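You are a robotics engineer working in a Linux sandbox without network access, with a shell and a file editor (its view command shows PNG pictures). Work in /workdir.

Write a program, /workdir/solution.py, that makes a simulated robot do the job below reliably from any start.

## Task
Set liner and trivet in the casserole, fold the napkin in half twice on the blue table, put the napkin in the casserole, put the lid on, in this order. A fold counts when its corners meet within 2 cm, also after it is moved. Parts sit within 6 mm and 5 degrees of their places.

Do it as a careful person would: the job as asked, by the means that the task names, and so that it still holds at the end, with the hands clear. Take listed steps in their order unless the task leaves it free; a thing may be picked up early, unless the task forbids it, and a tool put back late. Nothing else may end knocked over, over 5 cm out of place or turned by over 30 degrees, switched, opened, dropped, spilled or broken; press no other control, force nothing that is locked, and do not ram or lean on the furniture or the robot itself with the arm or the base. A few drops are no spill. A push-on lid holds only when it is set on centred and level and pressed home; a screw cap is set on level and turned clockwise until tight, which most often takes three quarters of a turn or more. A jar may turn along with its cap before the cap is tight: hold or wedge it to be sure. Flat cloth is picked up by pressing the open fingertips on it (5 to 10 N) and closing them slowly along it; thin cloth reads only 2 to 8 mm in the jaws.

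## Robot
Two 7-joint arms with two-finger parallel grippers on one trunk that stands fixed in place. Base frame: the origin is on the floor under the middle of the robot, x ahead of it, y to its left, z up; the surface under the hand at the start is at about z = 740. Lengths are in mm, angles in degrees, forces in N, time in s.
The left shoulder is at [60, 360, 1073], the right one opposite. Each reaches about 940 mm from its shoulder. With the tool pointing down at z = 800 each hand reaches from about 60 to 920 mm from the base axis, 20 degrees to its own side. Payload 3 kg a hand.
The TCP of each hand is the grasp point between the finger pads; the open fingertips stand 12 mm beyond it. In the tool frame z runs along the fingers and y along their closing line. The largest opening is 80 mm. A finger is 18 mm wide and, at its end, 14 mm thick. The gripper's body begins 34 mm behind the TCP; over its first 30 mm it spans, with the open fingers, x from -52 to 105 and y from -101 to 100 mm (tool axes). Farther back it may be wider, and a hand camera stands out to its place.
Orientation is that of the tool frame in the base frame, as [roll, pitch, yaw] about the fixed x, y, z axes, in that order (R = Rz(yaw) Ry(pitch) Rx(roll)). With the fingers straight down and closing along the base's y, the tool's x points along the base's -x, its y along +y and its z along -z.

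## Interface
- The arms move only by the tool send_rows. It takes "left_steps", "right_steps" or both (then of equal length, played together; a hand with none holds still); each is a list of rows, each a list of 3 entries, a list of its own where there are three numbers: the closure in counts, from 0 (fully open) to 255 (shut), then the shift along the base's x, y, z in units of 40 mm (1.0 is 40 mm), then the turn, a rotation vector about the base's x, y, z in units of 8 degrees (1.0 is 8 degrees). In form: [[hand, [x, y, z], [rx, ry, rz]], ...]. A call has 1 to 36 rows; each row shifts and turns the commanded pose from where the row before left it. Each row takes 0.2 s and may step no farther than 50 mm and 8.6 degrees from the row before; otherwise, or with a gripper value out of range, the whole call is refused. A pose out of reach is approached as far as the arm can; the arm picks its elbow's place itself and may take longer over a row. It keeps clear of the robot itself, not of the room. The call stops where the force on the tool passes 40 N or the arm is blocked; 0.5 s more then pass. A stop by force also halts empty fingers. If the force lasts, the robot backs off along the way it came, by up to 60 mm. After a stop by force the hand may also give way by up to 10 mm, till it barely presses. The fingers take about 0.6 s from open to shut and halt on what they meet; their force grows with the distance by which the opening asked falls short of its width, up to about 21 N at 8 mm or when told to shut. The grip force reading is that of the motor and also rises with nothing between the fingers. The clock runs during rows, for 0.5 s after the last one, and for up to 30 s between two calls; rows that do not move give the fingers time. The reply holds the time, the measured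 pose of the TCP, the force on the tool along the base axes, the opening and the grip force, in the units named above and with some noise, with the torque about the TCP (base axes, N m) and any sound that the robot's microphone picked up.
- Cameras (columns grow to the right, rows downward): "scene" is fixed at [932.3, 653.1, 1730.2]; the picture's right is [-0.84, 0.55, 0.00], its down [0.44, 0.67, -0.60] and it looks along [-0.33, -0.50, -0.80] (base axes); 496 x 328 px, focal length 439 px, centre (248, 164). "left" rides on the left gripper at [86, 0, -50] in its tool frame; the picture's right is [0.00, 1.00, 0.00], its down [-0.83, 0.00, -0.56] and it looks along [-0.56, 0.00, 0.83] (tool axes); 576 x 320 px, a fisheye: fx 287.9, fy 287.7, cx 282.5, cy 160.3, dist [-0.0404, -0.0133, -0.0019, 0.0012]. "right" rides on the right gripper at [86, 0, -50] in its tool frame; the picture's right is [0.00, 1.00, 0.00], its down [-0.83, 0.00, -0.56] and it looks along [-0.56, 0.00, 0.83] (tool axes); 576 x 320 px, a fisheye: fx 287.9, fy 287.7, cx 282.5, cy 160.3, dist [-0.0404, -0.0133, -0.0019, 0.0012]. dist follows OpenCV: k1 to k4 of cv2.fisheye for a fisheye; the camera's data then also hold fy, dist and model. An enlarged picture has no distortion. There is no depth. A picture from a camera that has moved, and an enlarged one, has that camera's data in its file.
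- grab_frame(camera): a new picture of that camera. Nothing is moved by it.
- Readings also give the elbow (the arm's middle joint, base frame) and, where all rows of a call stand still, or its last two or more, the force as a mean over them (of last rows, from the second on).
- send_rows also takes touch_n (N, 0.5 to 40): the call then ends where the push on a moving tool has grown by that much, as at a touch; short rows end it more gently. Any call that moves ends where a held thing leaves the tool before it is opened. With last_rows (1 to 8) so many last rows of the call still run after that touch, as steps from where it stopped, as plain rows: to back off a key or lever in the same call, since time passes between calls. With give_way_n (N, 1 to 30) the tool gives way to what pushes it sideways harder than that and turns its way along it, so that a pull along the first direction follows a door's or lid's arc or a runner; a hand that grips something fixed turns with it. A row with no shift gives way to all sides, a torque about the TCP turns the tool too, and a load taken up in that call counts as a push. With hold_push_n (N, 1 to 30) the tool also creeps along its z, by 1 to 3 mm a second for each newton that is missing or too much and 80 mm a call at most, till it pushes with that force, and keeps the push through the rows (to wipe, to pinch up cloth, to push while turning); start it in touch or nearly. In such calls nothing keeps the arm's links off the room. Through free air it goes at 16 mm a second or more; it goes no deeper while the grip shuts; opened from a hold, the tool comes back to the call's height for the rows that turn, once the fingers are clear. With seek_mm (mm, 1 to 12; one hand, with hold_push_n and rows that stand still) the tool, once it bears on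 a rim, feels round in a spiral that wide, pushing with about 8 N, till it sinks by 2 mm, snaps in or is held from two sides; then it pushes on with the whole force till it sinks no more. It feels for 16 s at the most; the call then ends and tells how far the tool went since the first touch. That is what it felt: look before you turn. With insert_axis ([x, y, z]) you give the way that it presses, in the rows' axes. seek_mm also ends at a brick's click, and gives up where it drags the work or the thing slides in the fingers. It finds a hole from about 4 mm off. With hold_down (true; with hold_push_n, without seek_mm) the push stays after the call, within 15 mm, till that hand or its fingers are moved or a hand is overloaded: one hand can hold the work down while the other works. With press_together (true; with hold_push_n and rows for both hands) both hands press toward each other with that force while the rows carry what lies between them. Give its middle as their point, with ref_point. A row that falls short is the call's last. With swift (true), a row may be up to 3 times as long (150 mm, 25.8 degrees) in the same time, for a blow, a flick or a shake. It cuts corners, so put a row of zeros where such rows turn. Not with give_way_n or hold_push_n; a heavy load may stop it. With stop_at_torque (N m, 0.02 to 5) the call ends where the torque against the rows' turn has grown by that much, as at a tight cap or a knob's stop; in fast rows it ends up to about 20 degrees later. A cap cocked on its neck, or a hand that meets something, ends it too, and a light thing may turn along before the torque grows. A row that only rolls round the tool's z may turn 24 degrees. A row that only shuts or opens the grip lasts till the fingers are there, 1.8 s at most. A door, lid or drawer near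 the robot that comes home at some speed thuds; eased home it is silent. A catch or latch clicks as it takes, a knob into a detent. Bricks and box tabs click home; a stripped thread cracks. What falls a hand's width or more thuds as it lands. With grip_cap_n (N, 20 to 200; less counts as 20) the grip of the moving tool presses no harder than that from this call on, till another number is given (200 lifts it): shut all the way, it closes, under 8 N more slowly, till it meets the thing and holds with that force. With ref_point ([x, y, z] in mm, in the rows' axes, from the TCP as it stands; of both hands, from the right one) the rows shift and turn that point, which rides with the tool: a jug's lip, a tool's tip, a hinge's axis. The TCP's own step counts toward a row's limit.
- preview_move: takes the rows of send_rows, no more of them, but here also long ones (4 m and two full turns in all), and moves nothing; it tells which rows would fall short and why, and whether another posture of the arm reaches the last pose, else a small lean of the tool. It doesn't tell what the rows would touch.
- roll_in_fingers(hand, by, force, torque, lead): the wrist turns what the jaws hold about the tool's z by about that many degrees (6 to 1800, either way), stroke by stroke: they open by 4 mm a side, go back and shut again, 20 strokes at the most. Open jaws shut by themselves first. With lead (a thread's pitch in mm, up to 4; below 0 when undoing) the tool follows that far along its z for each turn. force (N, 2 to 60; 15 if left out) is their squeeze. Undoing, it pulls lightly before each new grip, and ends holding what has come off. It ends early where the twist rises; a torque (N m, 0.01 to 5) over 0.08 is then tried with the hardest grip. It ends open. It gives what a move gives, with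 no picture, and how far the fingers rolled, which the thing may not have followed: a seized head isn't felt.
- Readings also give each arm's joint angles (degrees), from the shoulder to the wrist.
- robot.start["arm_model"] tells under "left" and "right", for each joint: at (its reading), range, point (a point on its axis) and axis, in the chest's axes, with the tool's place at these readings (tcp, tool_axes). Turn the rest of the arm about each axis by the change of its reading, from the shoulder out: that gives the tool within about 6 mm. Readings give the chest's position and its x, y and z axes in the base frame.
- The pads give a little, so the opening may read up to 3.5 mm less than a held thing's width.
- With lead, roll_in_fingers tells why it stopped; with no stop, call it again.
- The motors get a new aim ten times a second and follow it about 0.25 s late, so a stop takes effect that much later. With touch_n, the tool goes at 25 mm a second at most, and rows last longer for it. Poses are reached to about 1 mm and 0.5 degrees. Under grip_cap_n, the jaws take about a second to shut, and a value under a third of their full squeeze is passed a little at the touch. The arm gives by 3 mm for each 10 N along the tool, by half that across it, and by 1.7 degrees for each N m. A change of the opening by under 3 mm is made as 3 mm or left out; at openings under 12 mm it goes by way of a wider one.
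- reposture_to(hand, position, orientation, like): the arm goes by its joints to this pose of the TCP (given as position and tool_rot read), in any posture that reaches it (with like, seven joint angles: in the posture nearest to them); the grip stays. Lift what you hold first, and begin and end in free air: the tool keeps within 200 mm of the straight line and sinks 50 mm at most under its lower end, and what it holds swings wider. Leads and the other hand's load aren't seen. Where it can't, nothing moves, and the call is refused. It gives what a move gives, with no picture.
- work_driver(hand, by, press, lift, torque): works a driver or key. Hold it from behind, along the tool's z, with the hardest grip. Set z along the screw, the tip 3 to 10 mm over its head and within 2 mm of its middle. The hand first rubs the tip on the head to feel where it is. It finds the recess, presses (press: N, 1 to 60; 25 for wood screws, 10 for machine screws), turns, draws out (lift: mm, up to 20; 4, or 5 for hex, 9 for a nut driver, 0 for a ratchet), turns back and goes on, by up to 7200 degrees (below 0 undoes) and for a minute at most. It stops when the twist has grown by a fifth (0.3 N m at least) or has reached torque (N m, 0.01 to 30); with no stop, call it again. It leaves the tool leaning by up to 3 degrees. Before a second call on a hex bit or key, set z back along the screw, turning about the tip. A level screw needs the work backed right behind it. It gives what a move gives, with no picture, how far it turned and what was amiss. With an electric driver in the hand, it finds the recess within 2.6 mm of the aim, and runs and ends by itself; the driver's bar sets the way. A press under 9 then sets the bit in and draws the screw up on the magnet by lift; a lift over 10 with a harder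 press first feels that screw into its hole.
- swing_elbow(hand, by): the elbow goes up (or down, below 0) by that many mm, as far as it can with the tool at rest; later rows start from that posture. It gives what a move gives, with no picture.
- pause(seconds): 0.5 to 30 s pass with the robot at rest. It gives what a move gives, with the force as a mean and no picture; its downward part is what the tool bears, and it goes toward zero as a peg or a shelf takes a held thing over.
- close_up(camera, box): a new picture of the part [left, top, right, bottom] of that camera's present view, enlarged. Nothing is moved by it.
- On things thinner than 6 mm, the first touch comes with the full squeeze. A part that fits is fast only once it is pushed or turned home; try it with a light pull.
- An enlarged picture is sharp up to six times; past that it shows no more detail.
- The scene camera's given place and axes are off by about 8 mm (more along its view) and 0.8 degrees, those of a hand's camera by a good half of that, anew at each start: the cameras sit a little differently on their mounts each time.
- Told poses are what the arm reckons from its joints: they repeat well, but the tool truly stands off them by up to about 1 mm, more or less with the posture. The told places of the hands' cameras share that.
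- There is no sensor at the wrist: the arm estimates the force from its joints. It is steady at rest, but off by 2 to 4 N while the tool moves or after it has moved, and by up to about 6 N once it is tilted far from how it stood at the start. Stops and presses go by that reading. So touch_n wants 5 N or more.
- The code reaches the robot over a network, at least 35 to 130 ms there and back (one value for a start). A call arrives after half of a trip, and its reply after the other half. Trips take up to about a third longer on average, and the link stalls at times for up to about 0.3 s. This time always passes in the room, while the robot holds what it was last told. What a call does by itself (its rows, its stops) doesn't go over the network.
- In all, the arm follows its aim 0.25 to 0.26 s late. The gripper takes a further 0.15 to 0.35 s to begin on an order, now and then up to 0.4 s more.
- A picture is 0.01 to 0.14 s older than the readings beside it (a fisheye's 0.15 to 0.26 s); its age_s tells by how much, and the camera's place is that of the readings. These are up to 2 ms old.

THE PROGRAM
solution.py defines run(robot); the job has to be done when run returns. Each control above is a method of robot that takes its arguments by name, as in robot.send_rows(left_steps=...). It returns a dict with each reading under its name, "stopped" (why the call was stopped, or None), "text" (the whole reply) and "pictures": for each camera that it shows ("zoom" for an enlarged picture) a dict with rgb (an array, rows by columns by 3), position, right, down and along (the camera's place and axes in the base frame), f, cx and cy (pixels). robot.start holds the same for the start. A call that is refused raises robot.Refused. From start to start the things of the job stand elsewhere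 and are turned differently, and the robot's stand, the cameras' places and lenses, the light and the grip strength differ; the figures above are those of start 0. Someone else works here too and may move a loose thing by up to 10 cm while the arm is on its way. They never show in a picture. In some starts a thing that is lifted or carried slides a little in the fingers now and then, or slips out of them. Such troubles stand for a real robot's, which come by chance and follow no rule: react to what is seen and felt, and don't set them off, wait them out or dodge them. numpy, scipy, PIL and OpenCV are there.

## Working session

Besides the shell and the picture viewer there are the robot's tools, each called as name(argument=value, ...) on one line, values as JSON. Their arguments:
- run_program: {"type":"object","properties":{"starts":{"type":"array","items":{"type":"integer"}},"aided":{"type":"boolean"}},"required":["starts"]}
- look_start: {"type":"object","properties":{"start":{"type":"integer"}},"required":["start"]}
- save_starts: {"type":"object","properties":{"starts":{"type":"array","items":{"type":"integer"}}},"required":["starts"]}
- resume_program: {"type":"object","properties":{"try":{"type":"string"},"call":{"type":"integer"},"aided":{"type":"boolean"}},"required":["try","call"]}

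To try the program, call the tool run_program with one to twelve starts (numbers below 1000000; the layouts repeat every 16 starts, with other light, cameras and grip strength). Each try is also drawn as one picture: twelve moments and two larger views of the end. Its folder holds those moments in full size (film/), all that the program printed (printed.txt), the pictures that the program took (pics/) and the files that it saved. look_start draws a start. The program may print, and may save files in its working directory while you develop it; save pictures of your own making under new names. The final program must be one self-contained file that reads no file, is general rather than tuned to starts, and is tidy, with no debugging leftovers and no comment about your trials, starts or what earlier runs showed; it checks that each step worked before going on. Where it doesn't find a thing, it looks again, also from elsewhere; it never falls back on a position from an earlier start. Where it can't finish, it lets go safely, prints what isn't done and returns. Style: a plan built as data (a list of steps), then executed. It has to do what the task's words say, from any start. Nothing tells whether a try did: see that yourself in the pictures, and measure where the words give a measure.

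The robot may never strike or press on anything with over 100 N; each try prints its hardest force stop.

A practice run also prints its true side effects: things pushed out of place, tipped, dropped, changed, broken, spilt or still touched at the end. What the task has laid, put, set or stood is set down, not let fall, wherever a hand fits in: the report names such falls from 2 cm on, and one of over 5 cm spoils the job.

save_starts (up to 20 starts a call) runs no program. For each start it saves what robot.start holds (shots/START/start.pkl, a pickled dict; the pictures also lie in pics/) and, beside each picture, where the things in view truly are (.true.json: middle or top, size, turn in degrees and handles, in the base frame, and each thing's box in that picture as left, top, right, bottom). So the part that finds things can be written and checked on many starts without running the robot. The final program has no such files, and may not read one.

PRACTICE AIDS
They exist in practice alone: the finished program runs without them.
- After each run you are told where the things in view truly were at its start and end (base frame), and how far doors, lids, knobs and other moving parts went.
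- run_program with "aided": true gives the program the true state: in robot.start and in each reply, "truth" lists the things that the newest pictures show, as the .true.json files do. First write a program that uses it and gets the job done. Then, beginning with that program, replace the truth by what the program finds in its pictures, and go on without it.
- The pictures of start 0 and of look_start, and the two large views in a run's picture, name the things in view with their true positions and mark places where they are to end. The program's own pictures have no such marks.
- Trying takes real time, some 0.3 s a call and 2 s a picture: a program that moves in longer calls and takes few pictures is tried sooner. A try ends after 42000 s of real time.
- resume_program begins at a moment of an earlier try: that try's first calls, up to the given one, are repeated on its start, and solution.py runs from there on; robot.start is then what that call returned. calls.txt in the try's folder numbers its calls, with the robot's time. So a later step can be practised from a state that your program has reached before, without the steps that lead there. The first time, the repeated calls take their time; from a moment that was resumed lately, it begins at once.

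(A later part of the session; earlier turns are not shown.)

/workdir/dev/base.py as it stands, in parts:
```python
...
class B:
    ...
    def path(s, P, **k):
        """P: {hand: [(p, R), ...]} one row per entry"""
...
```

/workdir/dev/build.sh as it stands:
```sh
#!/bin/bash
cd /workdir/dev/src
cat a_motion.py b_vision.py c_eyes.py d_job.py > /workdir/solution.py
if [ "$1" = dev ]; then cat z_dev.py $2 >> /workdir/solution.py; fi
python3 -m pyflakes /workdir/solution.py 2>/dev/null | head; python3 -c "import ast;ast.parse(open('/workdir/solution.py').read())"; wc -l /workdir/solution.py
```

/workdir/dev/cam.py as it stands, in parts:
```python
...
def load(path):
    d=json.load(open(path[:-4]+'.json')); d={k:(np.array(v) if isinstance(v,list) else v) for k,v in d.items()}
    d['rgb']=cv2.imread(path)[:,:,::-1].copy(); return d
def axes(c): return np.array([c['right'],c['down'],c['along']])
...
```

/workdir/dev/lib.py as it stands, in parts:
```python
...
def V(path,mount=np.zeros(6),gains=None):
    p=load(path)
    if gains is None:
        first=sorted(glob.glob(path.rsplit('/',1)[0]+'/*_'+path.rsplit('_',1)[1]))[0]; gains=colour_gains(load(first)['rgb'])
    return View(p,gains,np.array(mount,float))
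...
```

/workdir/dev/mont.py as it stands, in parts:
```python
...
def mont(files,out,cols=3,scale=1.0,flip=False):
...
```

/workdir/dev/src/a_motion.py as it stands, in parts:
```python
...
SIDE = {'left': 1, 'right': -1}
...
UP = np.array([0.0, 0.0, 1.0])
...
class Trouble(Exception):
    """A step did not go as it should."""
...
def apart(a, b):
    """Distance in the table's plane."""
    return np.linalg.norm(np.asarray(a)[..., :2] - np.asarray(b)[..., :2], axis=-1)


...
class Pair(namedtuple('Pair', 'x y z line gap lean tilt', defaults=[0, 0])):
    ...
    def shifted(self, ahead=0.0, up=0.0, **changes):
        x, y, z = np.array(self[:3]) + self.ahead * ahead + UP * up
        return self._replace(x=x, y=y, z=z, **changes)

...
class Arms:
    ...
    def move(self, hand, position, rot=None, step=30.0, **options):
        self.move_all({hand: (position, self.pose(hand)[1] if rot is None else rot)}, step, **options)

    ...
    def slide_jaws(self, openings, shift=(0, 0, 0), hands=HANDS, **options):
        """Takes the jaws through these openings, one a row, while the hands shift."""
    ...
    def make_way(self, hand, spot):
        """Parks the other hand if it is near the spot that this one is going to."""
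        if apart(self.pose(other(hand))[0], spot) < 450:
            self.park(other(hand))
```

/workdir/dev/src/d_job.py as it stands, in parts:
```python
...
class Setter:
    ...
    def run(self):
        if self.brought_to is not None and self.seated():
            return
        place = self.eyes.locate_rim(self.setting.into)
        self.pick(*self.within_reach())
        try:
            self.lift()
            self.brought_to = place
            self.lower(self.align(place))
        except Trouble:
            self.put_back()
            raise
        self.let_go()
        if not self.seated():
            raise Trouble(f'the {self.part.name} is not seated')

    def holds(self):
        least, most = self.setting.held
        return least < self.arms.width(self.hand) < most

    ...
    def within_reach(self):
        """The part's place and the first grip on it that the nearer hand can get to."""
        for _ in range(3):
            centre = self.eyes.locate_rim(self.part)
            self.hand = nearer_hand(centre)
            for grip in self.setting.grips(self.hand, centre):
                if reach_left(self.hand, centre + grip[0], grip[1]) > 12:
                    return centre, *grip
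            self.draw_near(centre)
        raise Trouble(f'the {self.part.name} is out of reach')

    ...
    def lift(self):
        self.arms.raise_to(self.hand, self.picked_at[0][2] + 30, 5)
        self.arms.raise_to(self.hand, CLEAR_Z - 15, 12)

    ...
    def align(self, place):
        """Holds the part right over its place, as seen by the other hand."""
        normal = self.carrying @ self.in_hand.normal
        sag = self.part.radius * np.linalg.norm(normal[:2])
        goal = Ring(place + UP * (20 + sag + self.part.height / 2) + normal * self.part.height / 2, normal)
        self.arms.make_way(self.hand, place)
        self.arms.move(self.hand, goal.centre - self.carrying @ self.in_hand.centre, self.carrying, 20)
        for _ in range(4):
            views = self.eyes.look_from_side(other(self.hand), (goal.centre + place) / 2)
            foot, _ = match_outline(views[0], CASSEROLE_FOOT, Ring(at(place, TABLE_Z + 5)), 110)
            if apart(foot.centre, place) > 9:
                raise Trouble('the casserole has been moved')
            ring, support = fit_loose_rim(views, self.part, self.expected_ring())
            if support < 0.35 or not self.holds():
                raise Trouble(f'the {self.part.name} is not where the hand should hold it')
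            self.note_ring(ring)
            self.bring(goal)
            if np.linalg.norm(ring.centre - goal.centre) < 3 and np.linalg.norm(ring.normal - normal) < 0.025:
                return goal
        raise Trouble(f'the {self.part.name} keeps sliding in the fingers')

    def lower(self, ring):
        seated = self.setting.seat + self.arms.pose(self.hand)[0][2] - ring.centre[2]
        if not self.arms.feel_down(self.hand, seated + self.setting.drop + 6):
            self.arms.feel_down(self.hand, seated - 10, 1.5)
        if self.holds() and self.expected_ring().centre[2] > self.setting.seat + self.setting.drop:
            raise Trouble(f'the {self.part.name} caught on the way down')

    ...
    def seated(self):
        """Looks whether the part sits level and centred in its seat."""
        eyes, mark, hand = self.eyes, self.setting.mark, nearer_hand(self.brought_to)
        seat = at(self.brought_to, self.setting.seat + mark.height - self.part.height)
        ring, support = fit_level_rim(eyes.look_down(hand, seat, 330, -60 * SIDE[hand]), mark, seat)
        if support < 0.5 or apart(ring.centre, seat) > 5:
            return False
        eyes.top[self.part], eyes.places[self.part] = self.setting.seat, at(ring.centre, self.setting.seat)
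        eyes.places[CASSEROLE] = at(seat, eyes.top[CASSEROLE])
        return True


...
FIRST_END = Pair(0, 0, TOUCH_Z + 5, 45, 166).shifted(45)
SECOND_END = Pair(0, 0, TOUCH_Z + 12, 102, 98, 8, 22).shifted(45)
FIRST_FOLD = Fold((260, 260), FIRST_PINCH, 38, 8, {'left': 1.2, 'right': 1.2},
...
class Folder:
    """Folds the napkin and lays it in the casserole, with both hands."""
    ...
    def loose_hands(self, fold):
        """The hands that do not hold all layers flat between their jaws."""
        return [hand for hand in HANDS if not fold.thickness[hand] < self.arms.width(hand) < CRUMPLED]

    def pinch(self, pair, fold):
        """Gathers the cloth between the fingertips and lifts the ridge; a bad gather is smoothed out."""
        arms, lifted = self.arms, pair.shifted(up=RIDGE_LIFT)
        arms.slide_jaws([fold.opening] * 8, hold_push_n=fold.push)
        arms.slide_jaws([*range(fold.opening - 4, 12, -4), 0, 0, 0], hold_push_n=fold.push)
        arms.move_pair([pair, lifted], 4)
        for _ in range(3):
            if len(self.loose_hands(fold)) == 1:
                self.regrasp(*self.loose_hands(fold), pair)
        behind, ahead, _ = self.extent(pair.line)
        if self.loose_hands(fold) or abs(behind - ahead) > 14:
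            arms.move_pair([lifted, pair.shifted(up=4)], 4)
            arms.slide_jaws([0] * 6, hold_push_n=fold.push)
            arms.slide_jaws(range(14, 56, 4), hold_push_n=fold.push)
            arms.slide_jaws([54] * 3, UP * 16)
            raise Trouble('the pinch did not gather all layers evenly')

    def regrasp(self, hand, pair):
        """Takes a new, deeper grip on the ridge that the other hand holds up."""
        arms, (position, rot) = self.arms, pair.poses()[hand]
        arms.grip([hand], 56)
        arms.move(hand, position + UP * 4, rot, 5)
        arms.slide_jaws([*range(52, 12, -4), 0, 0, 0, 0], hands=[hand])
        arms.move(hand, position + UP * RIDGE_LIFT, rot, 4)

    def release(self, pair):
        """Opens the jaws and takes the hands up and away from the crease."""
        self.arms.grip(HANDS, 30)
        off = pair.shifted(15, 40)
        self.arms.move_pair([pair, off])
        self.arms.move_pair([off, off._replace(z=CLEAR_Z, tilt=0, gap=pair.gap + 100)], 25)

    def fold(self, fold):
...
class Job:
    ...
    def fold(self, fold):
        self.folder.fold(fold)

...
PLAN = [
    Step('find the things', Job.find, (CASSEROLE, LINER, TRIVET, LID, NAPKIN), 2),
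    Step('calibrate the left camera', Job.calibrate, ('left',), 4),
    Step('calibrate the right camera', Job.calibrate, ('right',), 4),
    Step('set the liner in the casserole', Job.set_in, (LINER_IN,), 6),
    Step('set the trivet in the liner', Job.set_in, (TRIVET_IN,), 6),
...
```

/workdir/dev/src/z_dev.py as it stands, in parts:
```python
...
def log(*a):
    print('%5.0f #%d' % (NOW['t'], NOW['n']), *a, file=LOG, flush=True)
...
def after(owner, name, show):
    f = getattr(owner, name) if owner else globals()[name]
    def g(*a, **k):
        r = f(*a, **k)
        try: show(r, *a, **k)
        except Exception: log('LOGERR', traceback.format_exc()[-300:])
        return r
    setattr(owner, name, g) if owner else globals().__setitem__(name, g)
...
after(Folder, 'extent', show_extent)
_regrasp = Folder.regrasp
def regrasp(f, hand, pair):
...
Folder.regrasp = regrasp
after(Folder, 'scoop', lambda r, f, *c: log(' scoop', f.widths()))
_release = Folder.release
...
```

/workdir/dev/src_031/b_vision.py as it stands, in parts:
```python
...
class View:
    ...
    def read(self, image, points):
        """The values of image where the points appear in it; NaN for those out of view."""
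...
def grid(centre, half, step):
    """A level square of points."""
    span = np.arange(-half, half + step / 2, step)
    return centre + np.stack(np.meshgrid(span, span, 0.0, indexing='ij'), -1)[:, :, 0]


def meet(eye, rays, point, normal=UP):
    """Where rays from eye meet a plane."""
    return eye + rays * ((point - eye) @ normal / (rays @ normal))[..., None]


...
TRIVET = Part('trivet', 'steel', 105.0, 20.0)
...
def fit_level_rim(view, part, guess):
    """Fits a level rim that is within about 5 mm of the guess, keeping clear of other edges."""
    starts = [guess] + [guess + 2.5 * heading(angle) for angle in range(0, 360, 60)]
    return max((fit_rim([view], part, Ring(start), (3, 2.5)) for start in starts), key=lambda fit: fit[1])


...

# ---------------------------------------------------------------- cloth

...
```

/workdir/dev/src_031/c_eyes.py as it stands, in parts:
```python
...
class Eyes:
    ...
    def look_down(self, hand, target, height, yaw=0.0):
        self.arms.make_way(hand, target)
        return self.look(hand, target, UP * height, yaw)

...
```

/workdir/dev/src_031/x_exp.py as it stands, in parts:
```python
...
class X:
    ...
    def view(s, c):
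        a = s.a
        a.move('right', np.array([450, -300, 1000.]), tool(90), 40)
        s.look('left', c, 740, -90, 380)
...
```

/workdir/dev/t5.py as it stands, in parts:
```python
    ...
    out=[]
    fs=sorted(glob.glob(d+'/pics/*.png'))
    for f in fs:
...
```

```bash
cd /workdir/dev; cat > fs.py <<'E'
import glob,sys,re
for r in sys.argv[1:]:
    for f in sorted(glob.glob(f'/workdir/runs/{r}_start*/log.txt'),key=lambda f:int(re.findall(r'start(\d+)',f)[0])):
        out=[re.findall(r'start(\d+)',f)[0]+':']; on=False; want=False
        for l in open(f):
            l=re.sub(r'\s+',' ',l).replace('. ',' ').replace('.]',']').replace('[ ','[').replace(' ]',']')
            if 'in half again' in l: on=True
            if '== put the lid' in l: on=False
            if not on: continue
            if ' extent' in l: out.append(l.split('extent ')[1].strip().replace(' ',',').replace(',w,',' w').replace(',drawn,',' d') if '[40,40' not in l else '')
            if 'regrasp' in l: out.append('RE'+l.split('regrasp ')[1].replace('variant ','').replace(' ','')[:6])
            if '!!' in l: out.append('!!')
            if ' release' in l: want=True; out.append('r'+l.split('release ')[1].strip().replace(' ',','))
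            if ' scoop' in l: out.append('| sc'+l.split('scoop ')[1].strip().replace(' ',','))
            if want and ' cloth' in l:
                want=False; out.append(re.findall(r'\d+x\d+',l)[0] if 'x' in l else 'none')
                if 'own' in l:
                    o=eval(re.findall(r'own (\S+)',l)[0]); S=int(re.findall(r'S (\d+)',l)[0])
                    out.append('S%d'%S+str([[p[0]-o[0][0],p[1]-o[0][1]] for p in o[1:]]).replace(' ',''))
        print(*out)
E
python3 fs.py 033; grep -v 'posture\|extent' ../runs/033_start15/log.txt | sed -n '/== set the trivet/,/== fold the napkin in half again/p' | sed 's/^ *//; s/\. / /g' | tr -s ' ' | cut -c1-170
```

```text
0: [132,130,18] w[40.1,39.6] REright0 [119,114,13] w[2.6,1.9] d[9,9,21,18] [107,108,6] w[2.6,2.9] d[20,18,33,33] r[2.6,2.9] 126x129 S46[[2,8],[-13,44],[-12,13]] | sc[2.9,2.6] r[2.9,2.6] 120x128 S52[[-3,6],[-14,51],[-11,10]]
1: [131,128,20] w[40,39.8] REright1 [110,112,11] w[2.2,2.7] d[21,18,21,19] [86,92,12] w[2.2,3.1] d[49,43,50,52] r[2.2,3.1] 127x129 S25[[16,-5],[-3,11],[-1,1]] | sc[4,3.4] r[4,3.2] 125x126 S15[[13,-4],[2,7],[0,2]]
2: [130,132,18] w[40.1,39.4] REright0 [116,112,10] w[2,2] d[10,16,21,20] [106,102,6] w[2,2.7] d[21,25,35,34] r[2,2.7] 121x132 S25[[2,4],[-11,22],[-11,14]] | sc[2.4,3.1] r[2,3.1] 120x130 S28[[2,4],[-12,25],[-9,10]]
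3: [128,130,18] w[40,39.6] REright0 [110,110,14] w[3,3.3] d[20,18,18,19] [97,98,6] w[3,3.3] d[33,34,33,35] r[3,3.3] 126x128 S11[[7,4],[-1,11],[-1,1]] | sc[2.6,4.8] r[2.6,4.4] 126x125 S11[[1,2],[-4,8],[-3,0]]
4: [126,130,22] w[40,39.6] REright1 [107,108,9] w[2.8,2.4] d[20,23,21,22] [92,88,11] w[2.8,3.2] d[42,45,52,48] r[2.8,3.2] 120x130 S22[[6,19],[-7,21],[-8,12]] r[2.4,2.4] !! 123x133 S23[[8,16],[-6,22],[-9,12]] | sc[4,2.8] r[4,2.8] 119x131 S53[[6,8],[-9,53],[-10,14]]
5:
6: [129,132,19] w[39.8,39.8] REright1 [118,120,10] w[1.6,2] d[6,8,18,22] [96,96,6] w[1.6,3.1] d[37,37,52,52] r[1.6,3.1] 117x129 S28[[6,1],[-13,22],[-9,14]] | sc[3.5,2.7] r[3.1,2.7] 125x115 S43[[-8,8],[-32,28],[-9,10]]
7: [130,132,20] w[40,39.6] REright1 [116,116,14] w[2.3,2] d[11,10,20,20] [94,96,4] w[2.3,3.1] d[35,37,50,51] r[2.3,3.1] 118x135 S29[[5,2],[-14,24],[-10,15]] r[2,2.3] !! 122x133 S30[[8,2],[-12,24],[-9,15]] | sc[3.8,2.5] r[3.8,2.5] 126x125 S41[[-9,7],[-26,31],[-6,10]]
10: [134,129,20] w[40,39.7] REright1 [114,114,14] w[2.2,2.2] d[14,10,23,20] [98,95,8] w[2.2,3.2] d[37,31,52,45] r[2.2,3.2] 116x131 S29[[3,4],[-16,24],[-10,15]] | sc[3.5,3.5] r[3.5,3.2] 127x124 S36[[-14,5],[-25,25],[-8,12]]
11: [129,130,20] w[40,39.6] REright0 [118,116,16] w[5.2,2] d[9,9,20,18] [108,106,6] w[4.8,2.8] d[20,20,33,33] r[2.4,2.8] 119x134 S25[[4,5],[-9,23],[-12,16]] | sc[2.4,3.2] r[2.4,3.2] 121x129 S49[[3,0],[-8,48],[-10,11]]
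13: [132,131,20] w[39.6,39.8] REright0 [107,111,10] w[2.6,2.4] d[21,20,23,21] [96,92,14] w[2.6,3.1] d[35,41,50,53] r[2.6,3.1] 120x133 S27[[10,4],[-10,22],[-9,15]] | sc[2.6,2.6] r[2.6,2.6] 122x130 S25[[3,2],[-12,21],[-9,12]]
15: [131,134,20] w[40,40] REright0 [117,118,14] w[2.2,2] d[11,9,21,20] [107,108,5] w[2.2,2.7] d[21,20,33,34] r[2.2,2.8] 120x134 S25[[6,3],[-8,23],[-11,16]] | sc[2.5,3.2] r[2.5,2.2] 118x130 S27[[3,4],[-9,25],[-8,12]]
109 #79 == set the trivet in the liner
111 #82 rim liner [-1 -0.3] su 0.95
115 #85 rim trivet [-1.7 0.6] su 1.02
122 #90 rim trivet close [-0.2 -0.1] su 0.74
127 #92 picked trivet left 2.4 [628.3 600.6 756.2] yaw -0
129 #93 STOP stopped in row 7 (left hand): the held thing left the tool; the commanded pose is now the measured one [628.7, 601.7, 788.5] [526.0, -86.8, 1048.5]
134 #95 !! trouble
136 #98 rim liner [-0.6 -0 ] su 0.96
141 #102 rim trivet [-1.4 0.3] su 1.02
148 #107 rim trivet close [ 0.4 -0.6] su 0.77
154 #109 picked trivet left 2.4 [622.1 598.4 757.1] yaw -0
160 #112 STOP stopped (left hand): the held thing left the tool; the commanded pose is now the measured one [620.2, 595.4, 885.8] [418.6, -333.0, 1109.2]
175 #119 held trivet off guess [-14.1 -9.2 10.9] tilt 13.1 su 0.14 err [-137.8 -625.4 117 ] true tilt 0
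179 #121 !! trouble
188 #126 seated trivet True su 0.84 [ 1 -1.1] [125 619 -18.] 0
188 #126 == fold the napkin in half
194 #130 cloth [521 187.] line 94.0 256x253 box [-129 130 -130 128.] own [[130,128],[-129,125],[-129,-126],[129,-130]] S 363 top 7.0
203 #134 slid [-1 15.]
208 #138 cloth [520 188.] line 93.8 256x253 box [-129 129 -130 127.] own [[129,127],[-129,125],[-129,-127],[129,-130]] S 364 top 6.0
217 #142 slid [-1 15.]
222 #146 cloth [520 188.] line 93.8 257x253 box [-129 129 -130 127.] own [[129,127],[-129,125],[-129,-127],[129,-130]] S 364 top 6.0
231 #150 slid [-1 15.]
233 #151 !! trouble
236 #154 cloth [522 201.] line 94.8 256x253 box [-130 129 -130 129.] own [[129,129],[-130,125],[-129,-127],[129,-130]] S 364 top 4.0
278 #170 release [1.7 1.8]
296 #179 cloth [523 192.] line 134.6 125x257 box [ -65 61 -129 129.] own [[-63,-131],[-61,129],[-65,129],[-65,-129]] S 260 top 11.0
296 #179 == fold the napkin in half again
```

```bash
cd /workdir/dev; c() { sed 's/^ *//; s/\. / /g' | tr -s ' ' | cut -c1-${1:-200}; }; sed -n '/== fold the napkin in half/,/!! trouble/p' ../runs/033_start5/log.txt | head -22 | c 230; echo; sed -n '/== set the liner/,/== set the trivet/p' ../runs/033_start13/log.txt | grep -v posture | c; echo; grep -B4 -A3 'passed its limit' ../runs/033_start10/log.txt | c; grep -c 'other arm' ../runs/033_start*/log.txt | cut -d/ -f3- | tr '\n' ' '
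```

```text
209 #144 == fold the napkin in half
212 #145 posture right [ 340 -400 1080.] [ -8 -51 -0 160 -0 71 -8.] [-133 -334 1335.] dt 2.6
215 #146 posture left [ 522 34 1058.] [ 50 15 -9 100 -18 84 -44.] [ 172 247 1358.] dt 3.0
216 #148 cloth [522 88.] line 93.7 257x254 box [-130 129 -129 130.] own [[129,130],[-130,126],[-129,-126],[129,-129]] S 363 top 7.0
220 #150 posture left [513 220 900.] [ 18 4 -1 142 0 33 -69.] [ 161 329 1382.] dt 2.0
225 #152 posture right [530 -39 900.] [ 13 19 22 123 -11 40 -52.] [ 223 -292 1348.] dt 2.9
231 #156 extent [124 128 44] w [38.1 37.5]
242 #161 extent [108 109 43] w [1.7 1.7] drawn [18 19 19 16]
254 #163 STOP stopped in row 19 (left hand): the arm was blocked (arm near the other arm); the commanded pose is now the mea [563.5, 164.8, 783.2] [445.9, 46.7, 782.9]
254 #164 STOP stopped in row 2 (left hand): the arm was blocked (arm near the other arm); the commanded pose is now the meas [563.3, 164.4, 783.3] [446.0, 46.4, 782.9]
255 #165 STOP stopped in row 2 (left hand): the arm was blocked (arm near the other arm); the commanded pose is now the meas [563.4, 164.4, 783.3] [446.0, 46.4, 782.9]
256 #166 STOP stopped in row 2 (left hand): the arm was blocked (arm near the other arm); the commanded pose is now the meas [563.4, 164.4, 783.3] [446.0, 46.4, 782.9]
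257 #167 STOP stopped in row 2 (left hand): the arm was blocked (arm near the other arm); the commanded pose is now the meas [563.4, 164.4, 783.3] [446.0, 46.4, 782.9]
258 #168 STOP stopped in row 2 (left hand): the arm was blocked (arm near the other arm); the commanded pose is now the meas [563.4, 164.4, 783.3] [446.0, 46.4, 782.9]
258 #169 STOP stopped in row 2 (left hand): the arm was blocked (arm near the other arm); the commanded pose is now the meas [563.4, 164.4, 783.3] [446.0, 46.4, 782.9]
262 #171 STOP stopped in row 5 (left hand): the arm was blocked (arm near the other arm); the commanded pose is now the meas [563.0, 164.1, 825.0] [445.1, 47.1, 825.2]
263 #172 STOP stopped in row 4 (left hand): the arm was blocked (arm near the other arm); the commanded pose is now the meas [562.9, 163.9, 845.9] [446.5, 46.8, 845.5]
264 #173 STOP stopped in row 3 (left hand): the arm was blocked (arm near the other arm); the commanded pose is now the meas [563.3, 164.6, 844.5] [446.2, 46.0, 844.4]
266 #174 STOP stopped in row 6 (left hand): the arm was blocked (arm near the other arm); the commanded pose is now the meas [562.6, 164.1, 875.1] [445.4, 45.7, 874.7]
267 #175 !! trouble

54 #46 == set the liner in the casserole
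58 #49 rim casserole [-1.3 -0.2] su 1.02
61 #52 rim liner [-0.2 -0.7] su 1.00
69 #57 rim liner close [-0.1 0.1] su 0.45
71 #58 !! trouble
77 #62 rim casserole [-1.3 -0.2] su 1.02
80 #65 rim liner [-0.6 -0.9] su 1.02
83 #68 rim liner [-0.1 -0.7] su 0.97
90 #73 rim liner close [ 1.2 -0.1] su 0.39
96 #75 picked liner right 2.6 [ 369 -440.3 784.3] yaw 90
112 #84 held liner off guess [-1.6 3.2 1.2] tilt 1.7 su 0.48 err [-2.8 1.9 2.4] true tilt 1
122 #91 held liner off guess [-0.4 -0.3 -1 ] tilt 0.2 su 0.49 err [-2.9 1.1 1.4] true tilt 1
151 #101 !! trouble
161 #106 seated liner False su 0.29 [0.6 2.3] [ -63 -323 -1.] 0
163 #109 rim casserole [-0.7 -0.1] su 1.02
166 #112 rim liner [-0.6 -0.7] su 0.98
174 #117 rim liner close [1 0.3] su 0.44
180 #119 picked liner right 2.2 [ 370.8 -436 782.8] yaw 90
196 #128 held liner off guess [-2 3.5 0.8] tilt 1.7 su 0.51 err [-2.8 0.8 1.6] true tilt 0
205 #135 held liner off guess [0.4 1.2 0.5] tilt 0.4 su 0.49 err [-2.6 2.1 2.1] true tilt 2
213 #138 lowered liner above seat 22.8
227 #146 seated liner True su 0.92 [ 1.8 -0.1] [1 1 7.] 0
227 #146 == set the trivet in the liner

144 #103 posture left [ 457 -51 1076.] [ 31 -6 15 133 6 28 -44.] [ 89 318 1396.] dt 2.6
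148 #106 posture left [ 622 -60 1108.] [ 17 33 21 69 8 84 -59.] [ 278 262 1296.] dt 2.7
149 #108 held liner off guess [-0 0.6 0.7] tilt 0.4 su 0.67 err [0.1 0.1 0.5] true tilt 0
156 #111 lowered liner above seat 17.7
157 #112 STOP stopped in row 2 (right hand): the force on the tool passed its limit at 40 N (the readings are from after the [622.4, -60.2, 1107.8] [432.7, -237.8, 808.6]
163 #115 posture left [ 320 480 1080.] [-24 -50 -1 160 -0 70 -24.] [-115 283 1338.] dt 3.4
168 #117 posture right [ 569 -188 1048.] [ 34 12 -11 104 -13 86 -33.] [ 191 -289 1364.] dt 2.3
169 #119 seated liner True su 0.98 [ 2 -0.5] [ 2 -1 7.] 0
033_start0/log.txt:0 033_start1/log.txt:1 033_start10/log.txt:1 033_start11/log.txt:1 033_start13/log.txt:0 033_start15/log.txt:0 033_start2/log.txt:0 033_start3/log.txt:0 033_start4/log.txt:0 033_start5/log.txt:11 033_start6/log.txt:2 033_start7/log.txt:2 
```

```bash
cd /workdir/runs; ls 033_start15/pics | grep png | sed -n '18,50p' | tr '\n' ' '; grep -n 'grab_frame' 033_start15/calls.txt | sed -n '18,45p' | cut -c1-80 | tr '\n' ';'; cat ../dev/mont.py
```

```text
054_right.png 058_right.png 061_right.png 067_right.png 078_left.png 082_left.png 096_right.png 099_right.png 103_left.png 109_left.png 118_right.png 123_left.png 129_left.png 140_right.png 143_right.png 152_right.png 156_left.png 165_left.png 175_left.png 184_left.png 193_right.png 200_right.png 213_left.png 216_left.png 225_right.png 231_right.png 238_right.png 251_left.png 255_right.png 260_left.png 283_right.png 286_right.png 291_left.png 57:57 68.8 s grab_frame;65:65 85.5 s grab_frame;68:68 89.5 s grab_frame;79:79 109.2 s grab_frame;82:82 111.2 s grab_frame;85:85 115.3 s grab_frame;90:90 121.9 s grab_frame;98:98 135.9 s grab_frame;102:102 141.4 s grab_frame;107:107 148.1 s grab_frame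;116:116 171.5 s grab_frame;119:119 175.3 s grab_frame;126:126 188.0 s grab_frame;130:130 194.5 s grab_frame;138:138 208.1 s grab_frame;146:146 221.8 s grab_frame;154:154 235.9 s grab_frame;162:162 251.4 s grab_frame;168:168 265.7 s grab_frame;179:179 296.1 s grab_frame;182:182 298.2 s grab_frame;190:190 315.5 s grab_frame;196:196 324.8 s grab_frame;202:202 340.3 s grab_frame;213:213 373.2 s grab_frame;217:217 379.7 s grab_frame;221:221 386.5 s grab_frame;242:242 441.1 s grab_frame;import sys,cv2,numpy as np
def mont(files,out,cols=3,scale=1.0,flip=False):
    ims=[cv2.imread(f) for f in files]
    if flip: ims=[cv2.rotate(i,cv2.ROTATE_180) for i in ims]
    ims=[cv2.resize(i,None,fx=scale,fy=scale,interpolation=cv2.INTER_CUBIC if scale>1 else cv2.INTER_AREA) for i in ims]
    H=max(i.shape[0] for i in ims);W=max(i.shape[1] for i in ims)
    rows=(len(ims)+cols-1)//cols
    M=np.zeros((rows*H,cols*W,3),np.uint8)
    for k,(i,f) in enumerate(zip(ims,files)):
        y,x=k//cols*H,k%cols*W
        M[y:y+i.shape[0],x:x+i.shape[1]]=i
        cv2.putText(M,f.split('/')[-1][:-4],(x+3,y+14),0,0.45,(0,255,255),1)
    cv2.imwrite(out,M)
if __name__=='__main__':
    a=sys.argv[1:]
    mont(a[3:],a[0],int(a[1]),abs(float(a[2])),float(a[2])<0)
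```

```bash
cd /workdir/runs; ls 033_start15/pics | grep png | sed -n '8,32p' | tr '\n' ' '; grep 'seated trivet' 033_start{0,1,2}/log.txt | cut -c1-70; ls 033_start0/pics | grep png | sed -n '20,32p' | tr '\n' ' '
```

```text
017_left.png 021_left.png 025_left.png 028_left.png 032_left.png 035_left.png 040_right.png 044_right.png 047_right.png 051_right.png 054_right.png 058_right.png 061_right.png 067_right.png 078_left.png 082_left.png 096_right.png 099_right.png 103_left.png 109_left.png 118_right.png 123_left.png 129_left.png 140_right.png 143_right.png 033_start0/log.txt:  186 #125  seated trivet True su 0.72 [-0.4  3.2] 
033_start1/log.txt:  198 #125  seated trivet True su 0.80 [0.1 2.4] [ 
033_start2/log.txt:  180 #117  seated trivet True su 0.78 [-0.6  2.8] 
064_right.png 068_right.png 074_right.png 085_left.png 088_left.png 093_left.png 097_left.png 110_right.png 114_right.png 117_left.png 123_left.png 135_right.png 138_right.png 
```

```bash
cd /workdir/runs; ls 033_start0/pics | grep png | sed -n '18,26p' | tr '\n' ' '; python3 - <<'E'
import cv2,numpy as np
fs=['033_start15/pics/118_right.png','033_start15/pics/078_left.png','033_start0/pics/117_left.png','033_start0/pics/114_right.png','033_start15/pics/096_right.png','033_start15/pics/140_right.png']
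import sys; sys.path.insert(0,'../dev')
from mont import mont
mont(fs,'../dev/m.png',3,0.8)
E
grep -n -E 'grab' 033_start0/calls.txt | sed -n '22,30p' | tr '\n' ';'
```

```text
057_right.png 061_right.png 064_right.png 068_right.png 074_right.png 085_left.png 088_left.png 093_left.png 097_left.png 77:77 102.6 s grab_frame;80:80 106.5 s grab_frame;91:91 126.7 s grab_frame;94:94 128.7 s grab_frame;97:97 132.4 s grab_frame;102:102 138.9 s grab_frame;111:111 162.3 s grab_frame;114:114 166.0 s grab_frame;125:125 186.5 s grab_frame;
```

View /workdir/dev/m.png

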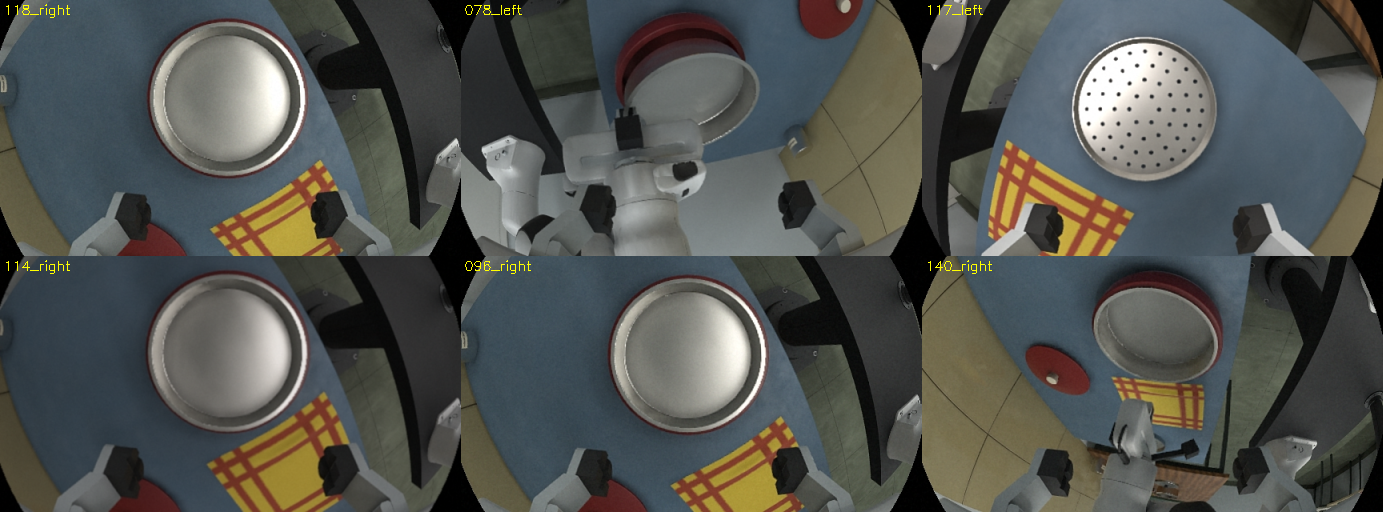

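```bash
cd /workdir/dev; c() { sed 's/^ *//; s/\. / /g' | tr -s ' ' | cut -c1-${1:-200}; }; grep -B3 -A2 'passed its limit' ../runs/033_start13/log.txt | c; grep -B2 'other arm' ../runs/033_start{1,10,11,6,7}/log.txt | sed 's/.*start//; s/the commanded pose is now the mea[a-z]*//; s/the arm was blocked//' | c 170; cat lib.py; ls ../runs/033_start0/pics | grep png | sed -n '30,36p'
```

```text
294 #182 posture left [ 482 123 1058.] [ 23 -1 15 121 -22 78 -45.] [ 121 312 1390.] dt 2.9
294 #184 cloth [482 177.] line 96.6 254x252 box [-131 131 -133 125.] own [[131,125],[-128,125],[-131,-126],[127,-133]] S 363 top 7.0
297 #185 posture left [470 273 900.] [ 11 -4 1 152 -0 31 -71.] [ 122 346 1393.] dt 2.7
302 #187 STOP stopped in row 7 (left hand): the force on the tool passed its limit at 47 N (the readings are from after the [471.1, 272.3, 753.1] [340.3, -400.0, 1080.5]
304 #188 slid [-4.6 39.7]
307 #190 posture left [ 477 162 1058.] [ 41 -5 -6 126 -23 77 -47.] [ 106 333 1395.] dt 1.8
1/log.txt- 284 #167 posture left [431 201 900.] [-22 -11 49 159 28 22 -43.] [ 78 300 1394.] dt 2.9
1/log.txt- 290 #169 posture right [615 17 900.] [ 32 33 1 96 9 53 -108.] [ 266 -231 1291.] dt 3.2
1/log.txt: 293 #171 SHORT left row 5 (row 5: the arm would meet the other arm; short by 6.0 mm and 0.0 degrees)
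--
10/log.txt- 328 #201 posture left [472 186 900.] [ 27 -1 -4 152 8 21 -30.] [ 130 331 1391.] dt 3.1
10/log.txt- 333 #203 posture right [656 2 900.] [ 29 38 1 89 9 56 -110.] [ 286 -233 1272.] dt 3.4
10/log.txt: 337 #205 SHORT left row 4 (row 4: the arm would meet the other arm; short by 4.0 mm and 0.0 degrees)
--
11/log.txt- 278 #163 posture left [416 230 900.] [-19 -15 45 163 34 24 -50.] [ 57 297 1393.] dt 2.7
11/log.txt- 283 #165 posture right [601 48 900.] [ 34 34 2 95 8 52 -106.] [ 263 -221 1288.] dt 3.4
11/log.txt: 286 #167 SHORT left row 6 (row 6: the arm would meet the other arm; short by 4.0 mm and 0.0 degrees)
--
6/log.txt- 308 #184 posture left [431 240 900.] [-28 -14 51 161 35 24 -53.] [ 68 292 1392.] dt 2.8
6/log.txt- 314 #186 posture right [616 58 900.] [ 34 37 2 90 9 54 -105.] [ 271 -215 1276.] dt 4.0
6/log.txt: 317 #188 SHORT left row 6 (row 6: the arm would meet the other arm; short by 5.0 mm and 0.0 degrees)
6/log.txt: 318 #189 SHORT left row 1 (row 1: the arm would meet the other arm; short by 6.0 mm and 0.0 degrees)
--
7/log.txt- 424 #224 posture left [514 357 900.] [ 8 -0 -7 152 22 20 -108.] [ 140 359 1390.] dt 2.4
7/log.txt- 430 #226 posture right [526 97 900.] [ 16 29 29 113 -28 30 -30.] [ 258 -261 1313.] dt 3.2
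7/log.txt: 434 #228 STOP stopped in row 6 (left hand): (arm near the other arm); [516.7, 283.4, 808.1] [522.4, 171.7, 808.6]
7/log.txt: 435 #229 STOP stopped in row 3 (left hand): (arm near the other arm); [517.2, 281.6, 806.5] [522.4, 173.7, 807.3]
import json,cv2,numpy as np,glob,time
src=''.join(open('/workdir/dev/src/'+f).read() for f in ('a_motion.py','b_vision.py'))
exec(src)
from cam import load,project
np.set_printoptions(precision=1,suppress=True,linewidth=200)
def V(path,mount=np.zeros(6),gains=None):
    p=load(path)
    if gains is None:
        first=sorted(glob.glob(path.rsplit('/',1)[0]+'/*_'+path.rsplit('_',1)[1]))[0]; gains=colour_gains(load(first)['rgb'])
    return View(p,gains,np.array(mount,float))
def draw(v,pts,col,im=None,S=2):
    if im is None: im=cv2.resize(v.picture['rgb'][:,:,::-1],None,fx=S,fy=S,interpolation=cv2.INTER_CUBIC)
    c=dict(v.picture,position=v.eye,right=v.axes[0],down=v.axes[1],along=v.axes[2])
    for u in project(c,pts): cv2.circle(im,(int(u[0]*S),int(u[1]*S)),1,col,-1)
    return im
123_left.png
135_right.png
138_right.png
151_right.png
156_left.png
165_left.png
174_right.png
```

```bash
cd /workdir/dev; python3 - <<'E'
p='src/d_job.py'; s=open(p).read()
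s=s.replace('''        for _ in range(3):
            if len(self.loose_hands(fold)) == 1:
                self.regrasp(*self.loose_hands(fold), pair)
''','')
a=s.index('    def regrasp'); b=s.index('    def release(self, pair)')
s=s[:a]+s[b:]
s=s.replace("TOUCH_Z + 12, 102, 98","TOUCH_Z + 12, 110, 98")
s=s.replace("arms.slide_jaws(range(14, 56, 4), hold_push_n=fold.push)\n            arms.slide_jaws([54] * 3, UP * 16)","arms.slide_jaws(range(14, fold.opening + 6, 4), hold_push_n=fold.push)\n            arms.slide_jaws([fold.opening + 4] * 3, UP * 16)")
s=s.replace('''            self.lift()
            self.brought_to = place
            self.lower(self.align(place))
''','''            self.lift()
            ring = self.align(place)
            self.brought_to = place
            self.lower(ring)
''')
s=s.replace('''        ring, support = fit_level_rim(eyes.look_down(hand, seat, 330, -60 * SIDE[hand]), mark, seat)
        if support < 0.5 or apart(ring.centre, seat) > 5:
            return False
''','''        view = eyes.look_down(hand, seat, 330, -60 * SIDE[hand])
        ring, support = fit_level_rim(view, mark, seat)
        if support < 0.5 or apart(ring.centre, seat) > 5 or (self.part is TRIVET and count_holes(view, seat) < 20):
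            return False
''')
s=s.replace('''        self.arms.make_way(self.hand, place)
        self.arms.move(self.hand, goal.centre''','''        self.arms.make_way(self.hand, place)
        if not self.holds():
            raise Trouble(f'the {self.part.name} has slipped out')
        self.arms.move(self.hand, goal.centre''')
open(p,'w').write(s)
p='src/b_vision.py'; s=open(p).read()
s=s.replace('''# ---------------------------------------------------------------- cloth''','''def count_holes(view, centre):
    """The number of small dark spots within 80 mm of centre: the trivet has them, the liner's floor has none."""
    points = grid(centre, 90, 1)
    grey = np.nan_to_num(view.read(view.contrast['steel'], points))
    dark = (grey < 0.8 * ndimage.grey_closing(grey, 13)) & (apart(points, centre) < 80)
    return ndimage.label(dark)[1]


# ---------------------------------------------------------------- cloth''')
s=s.replace("\n\n\n\ndef count_holes","\n\n\ndef count_holes")
open(p,'w').write(s)
p='src/z_dev.py'; s=open(p).read()
a=s.index('_regrasp = Folder.regrasp'); b=s.index("after(Folder, 'scoop'")
s=s[:a]+"after(None, 'count_holes', lambda r, *a: log(' holes', r))\n"+s[b:]
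open(p,'w').write(s)
E
cat > t6.py <<'E'
from lib import *
import re
for d in sorted(glob.glob('/workdir/runs/03[13]_start*')):
    L=open(d+'/log.txt').read().split('\n'); 
    calls=[int(l.split()[0]) for l in open(d+'/calls.txt') if 'grab_frame' in l]
    pics=sorted(f for f in glob.glob(d+'/pics/*.png') if '/000_' not in f)
    out=[]
    for l in L:
        if 'seated trivet' in l or 'seated liner True' in l:
            n=int(l.split('#')[1].split()[0]); f=pics[calls.index(n)]; v=V(f)
            c=meet(v.eye,v.axes[2],np.array([0,0,772.]))
            out.append((l.split()[3][0],count_holes(v,c)))
    print(d[-11:],out,end='; ')
E
python3 t6.py
```

```text
/031_start0 [('l', 9), ('t', 43)]; /031_start1 [('l', 14), ('t', 52)]; 031_start10 [('l', 5), ('t', 41)]; 031_start11 [('l', 11), ('t', 37)]; 031_start12 [('l', 10), ('t', 42), ('t', 46)]; 031_start13 [('l', 12), ('t', 46)]; 031_start14 [('l', 3), ('t', 36)]; 031_start15 [('l', 16), ('t', 44)]; /031_start2 [('l', 14), ('t', 42)]; /031_start3 [('l', 16), ('t', 49)]; /031_start8 [('l', 10), ('t', 47)]; /031_start9 [('l', 7), ('t', 43)]; /033_start0 [('l', 8), ('t', 39)]; /033_start1 [('l', 11), ('t', 42)]; 033_start10 [('l', 10), ('t', 39)]; 033_start11 [('l', 13), ('t', 55)]; 033_start13 [('l', 10), ('t', 46)]; 033_start15 [('l', 17), ('t', 14)]; /033_start2 [('l', 9), ('t', 36)]; /033_start3 [('l', 19), ('t', 45)]; /033_start4 [('l', 15), ('t', 43)]; /033_start5 [('l', 8), ('t', 35)]; /033_start6 [('l', 7), ('t', 43)]; /033_start7 [('l', 15), ('t', 44)]; 
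```

```bash
cd /workdir/dev; cat > t6.py <<'E'
from lib import *
R={'l':[],'t':[]}
def ch(view,centre,k,a):
    points = grid(centre, 90, 1)
    grey = np.nan_to_num(view.read(view.contrast['steel'], points))
    dark = (grey < k * ndimage.grey_closing(grey, 13)) & (apart(points, centre) < 75)
    lab,n=ndimage.label(dark); return int((np.bincount(lab.ravel())[1:]>=a).sum())
for d in sorted(glob.glob('/workdir/runs/03[13]_start*')):
    L=open(d+'/log.txt').read().split('\n'); 
    calls=[int(l.split()[0]) for l in open(d+'/calls.txt') if 'grab_frame' in l]
    pics=sorted(f for f in glob.glob(d+'/pics/*.png') if '/000_' not in f)
    for l in L:
        if 'seated trivet' in l or 'seated liner True' in l:
            n=int(l.split('#')[1].split()[0]); f=pics[calls.index(n)]; v=V(f)
            c=meet(v.eye,v.axes[2],np.array([0,0,772.]))
            R[l.split()[3][0]].append([ch(v,c,k,a) for k,a in ((0.8,1),(0.8,6),(0.7,1),(0.7,4),(0.85,8))])
print(np.max(R['l'],0)); print(np.sort(R['t'],0)[:3], np.max(R['t'],0))
E
python3 t6.py
```

```text
[16  9 15  2  8]
[[12  6  1  1  6]
 [32 27 23 19 30]
 [35 29 25 20 31]] [44 39 40 32 40]
```

```bash
cd /workdir/dev; python3 - <<'E'
p='src/b_vision.py'; s=open(p).read()
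s=s.replace('''    dark = (grey < 0.8 * ndimage.grey_closing(grey, 13)) & (apart(points, centre) < 80)
    return ndimage.label(dark)[1]
''','''    spots, _ = ndimage.label((grey < 0.7 * ndimage.grey_closing(grey, 13)) & (apart(points, centre) < 75))
    return np.sum(np.bincount(spots.ravel())[1:] >= 4)
''').replace("spots within 80 mm of centre","spots around centre")
open(p,'w').write(s)
p='src/d_job.py'; s=open(p).read()
s=s.replace("count_holes(view, seat) < 20","count_holes(view, seat) < 9")
open(p,'w').write(s)
E
cat > src/y_re.py <<'E'
VARS = [(44, 10), (47, 10), (40, 15), (22, 10)]
STARTS = [0, 1, 2, 3, 4, 5, 6, 7, 10, 11, 13, 15]
N = [0]
_fold = Folder.fold
def fold_(f, fold):
    if fold.size[0] == 260:
        end = FIRST_END.shifted(up=7, tilt=22); fold = fold._replace(way=[end.shifted(-155, 120), end])
    else:
        k = int(abs(f.arms.robot.start['left_position'][0] * 10 + f.arms.robot.start['right_position'][1] * 10)) + N[0]; N[0] += 1
        w, push = VARS[k % len(VARS)]; log(' variant', w, push)
        fold = fold._replace(opening=w, push=push)
    _fold(f, fold)
Folder.fold = fold_
PLAN[6] = PLAN[6]._replace(tries=4)
E
python3 - <<'E'
import pickle,glob
for s in range(16):
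    try:
        d=pickle.load(open(f'/workdir/shots/{s}/start.pkl','rb')); print(s,int(abs(d['left_position'][0]*10+d['right_position'][1]*10))%4,end='; ')
    except Exception as e: print(s,'-',end='; ')
E
python3 - <<'E'
p='/workdir/dev/fs.py'; s=open(p).read()
s=s.replace("""            if ' extent' in l: out""","""            if ' variant' in l: out.append('\\n   V'+l.split('variant ')[1].strip().replace(' ','/'))
            if ' cloth' in l and 'own' in l and not want and int(re.findall(r'S (\\d+)',l)[0])>200:
                o=eval(re.findall(r'own (\\S+)',l)[0]); out.append('e%d,%d l%d,%d'%(o[0][0],o[1][0],o[3][1]-o[0][1],o[2][1]-o[1][1]))
            if ' extent' in l and 'drawn' not in l and '-v' not in sys.argv: continue
            if ' extent' in l: out""").replace("for r in sys.argv[1:]:","for r in [a for a in sys.argv[1:] if a!='-v']:")
open(p,'w').write(s)
E
./build.sh dev y_re.py
```

```text
0 3; 1 0; 2 2; 3 1; 4 0; 5 3; 6 2; 7 0; 8 1; 9 1; 10 2; 11 2; 12 0; 13 0; 14 0; 15 3; 1213 /workdir/solution.py
```

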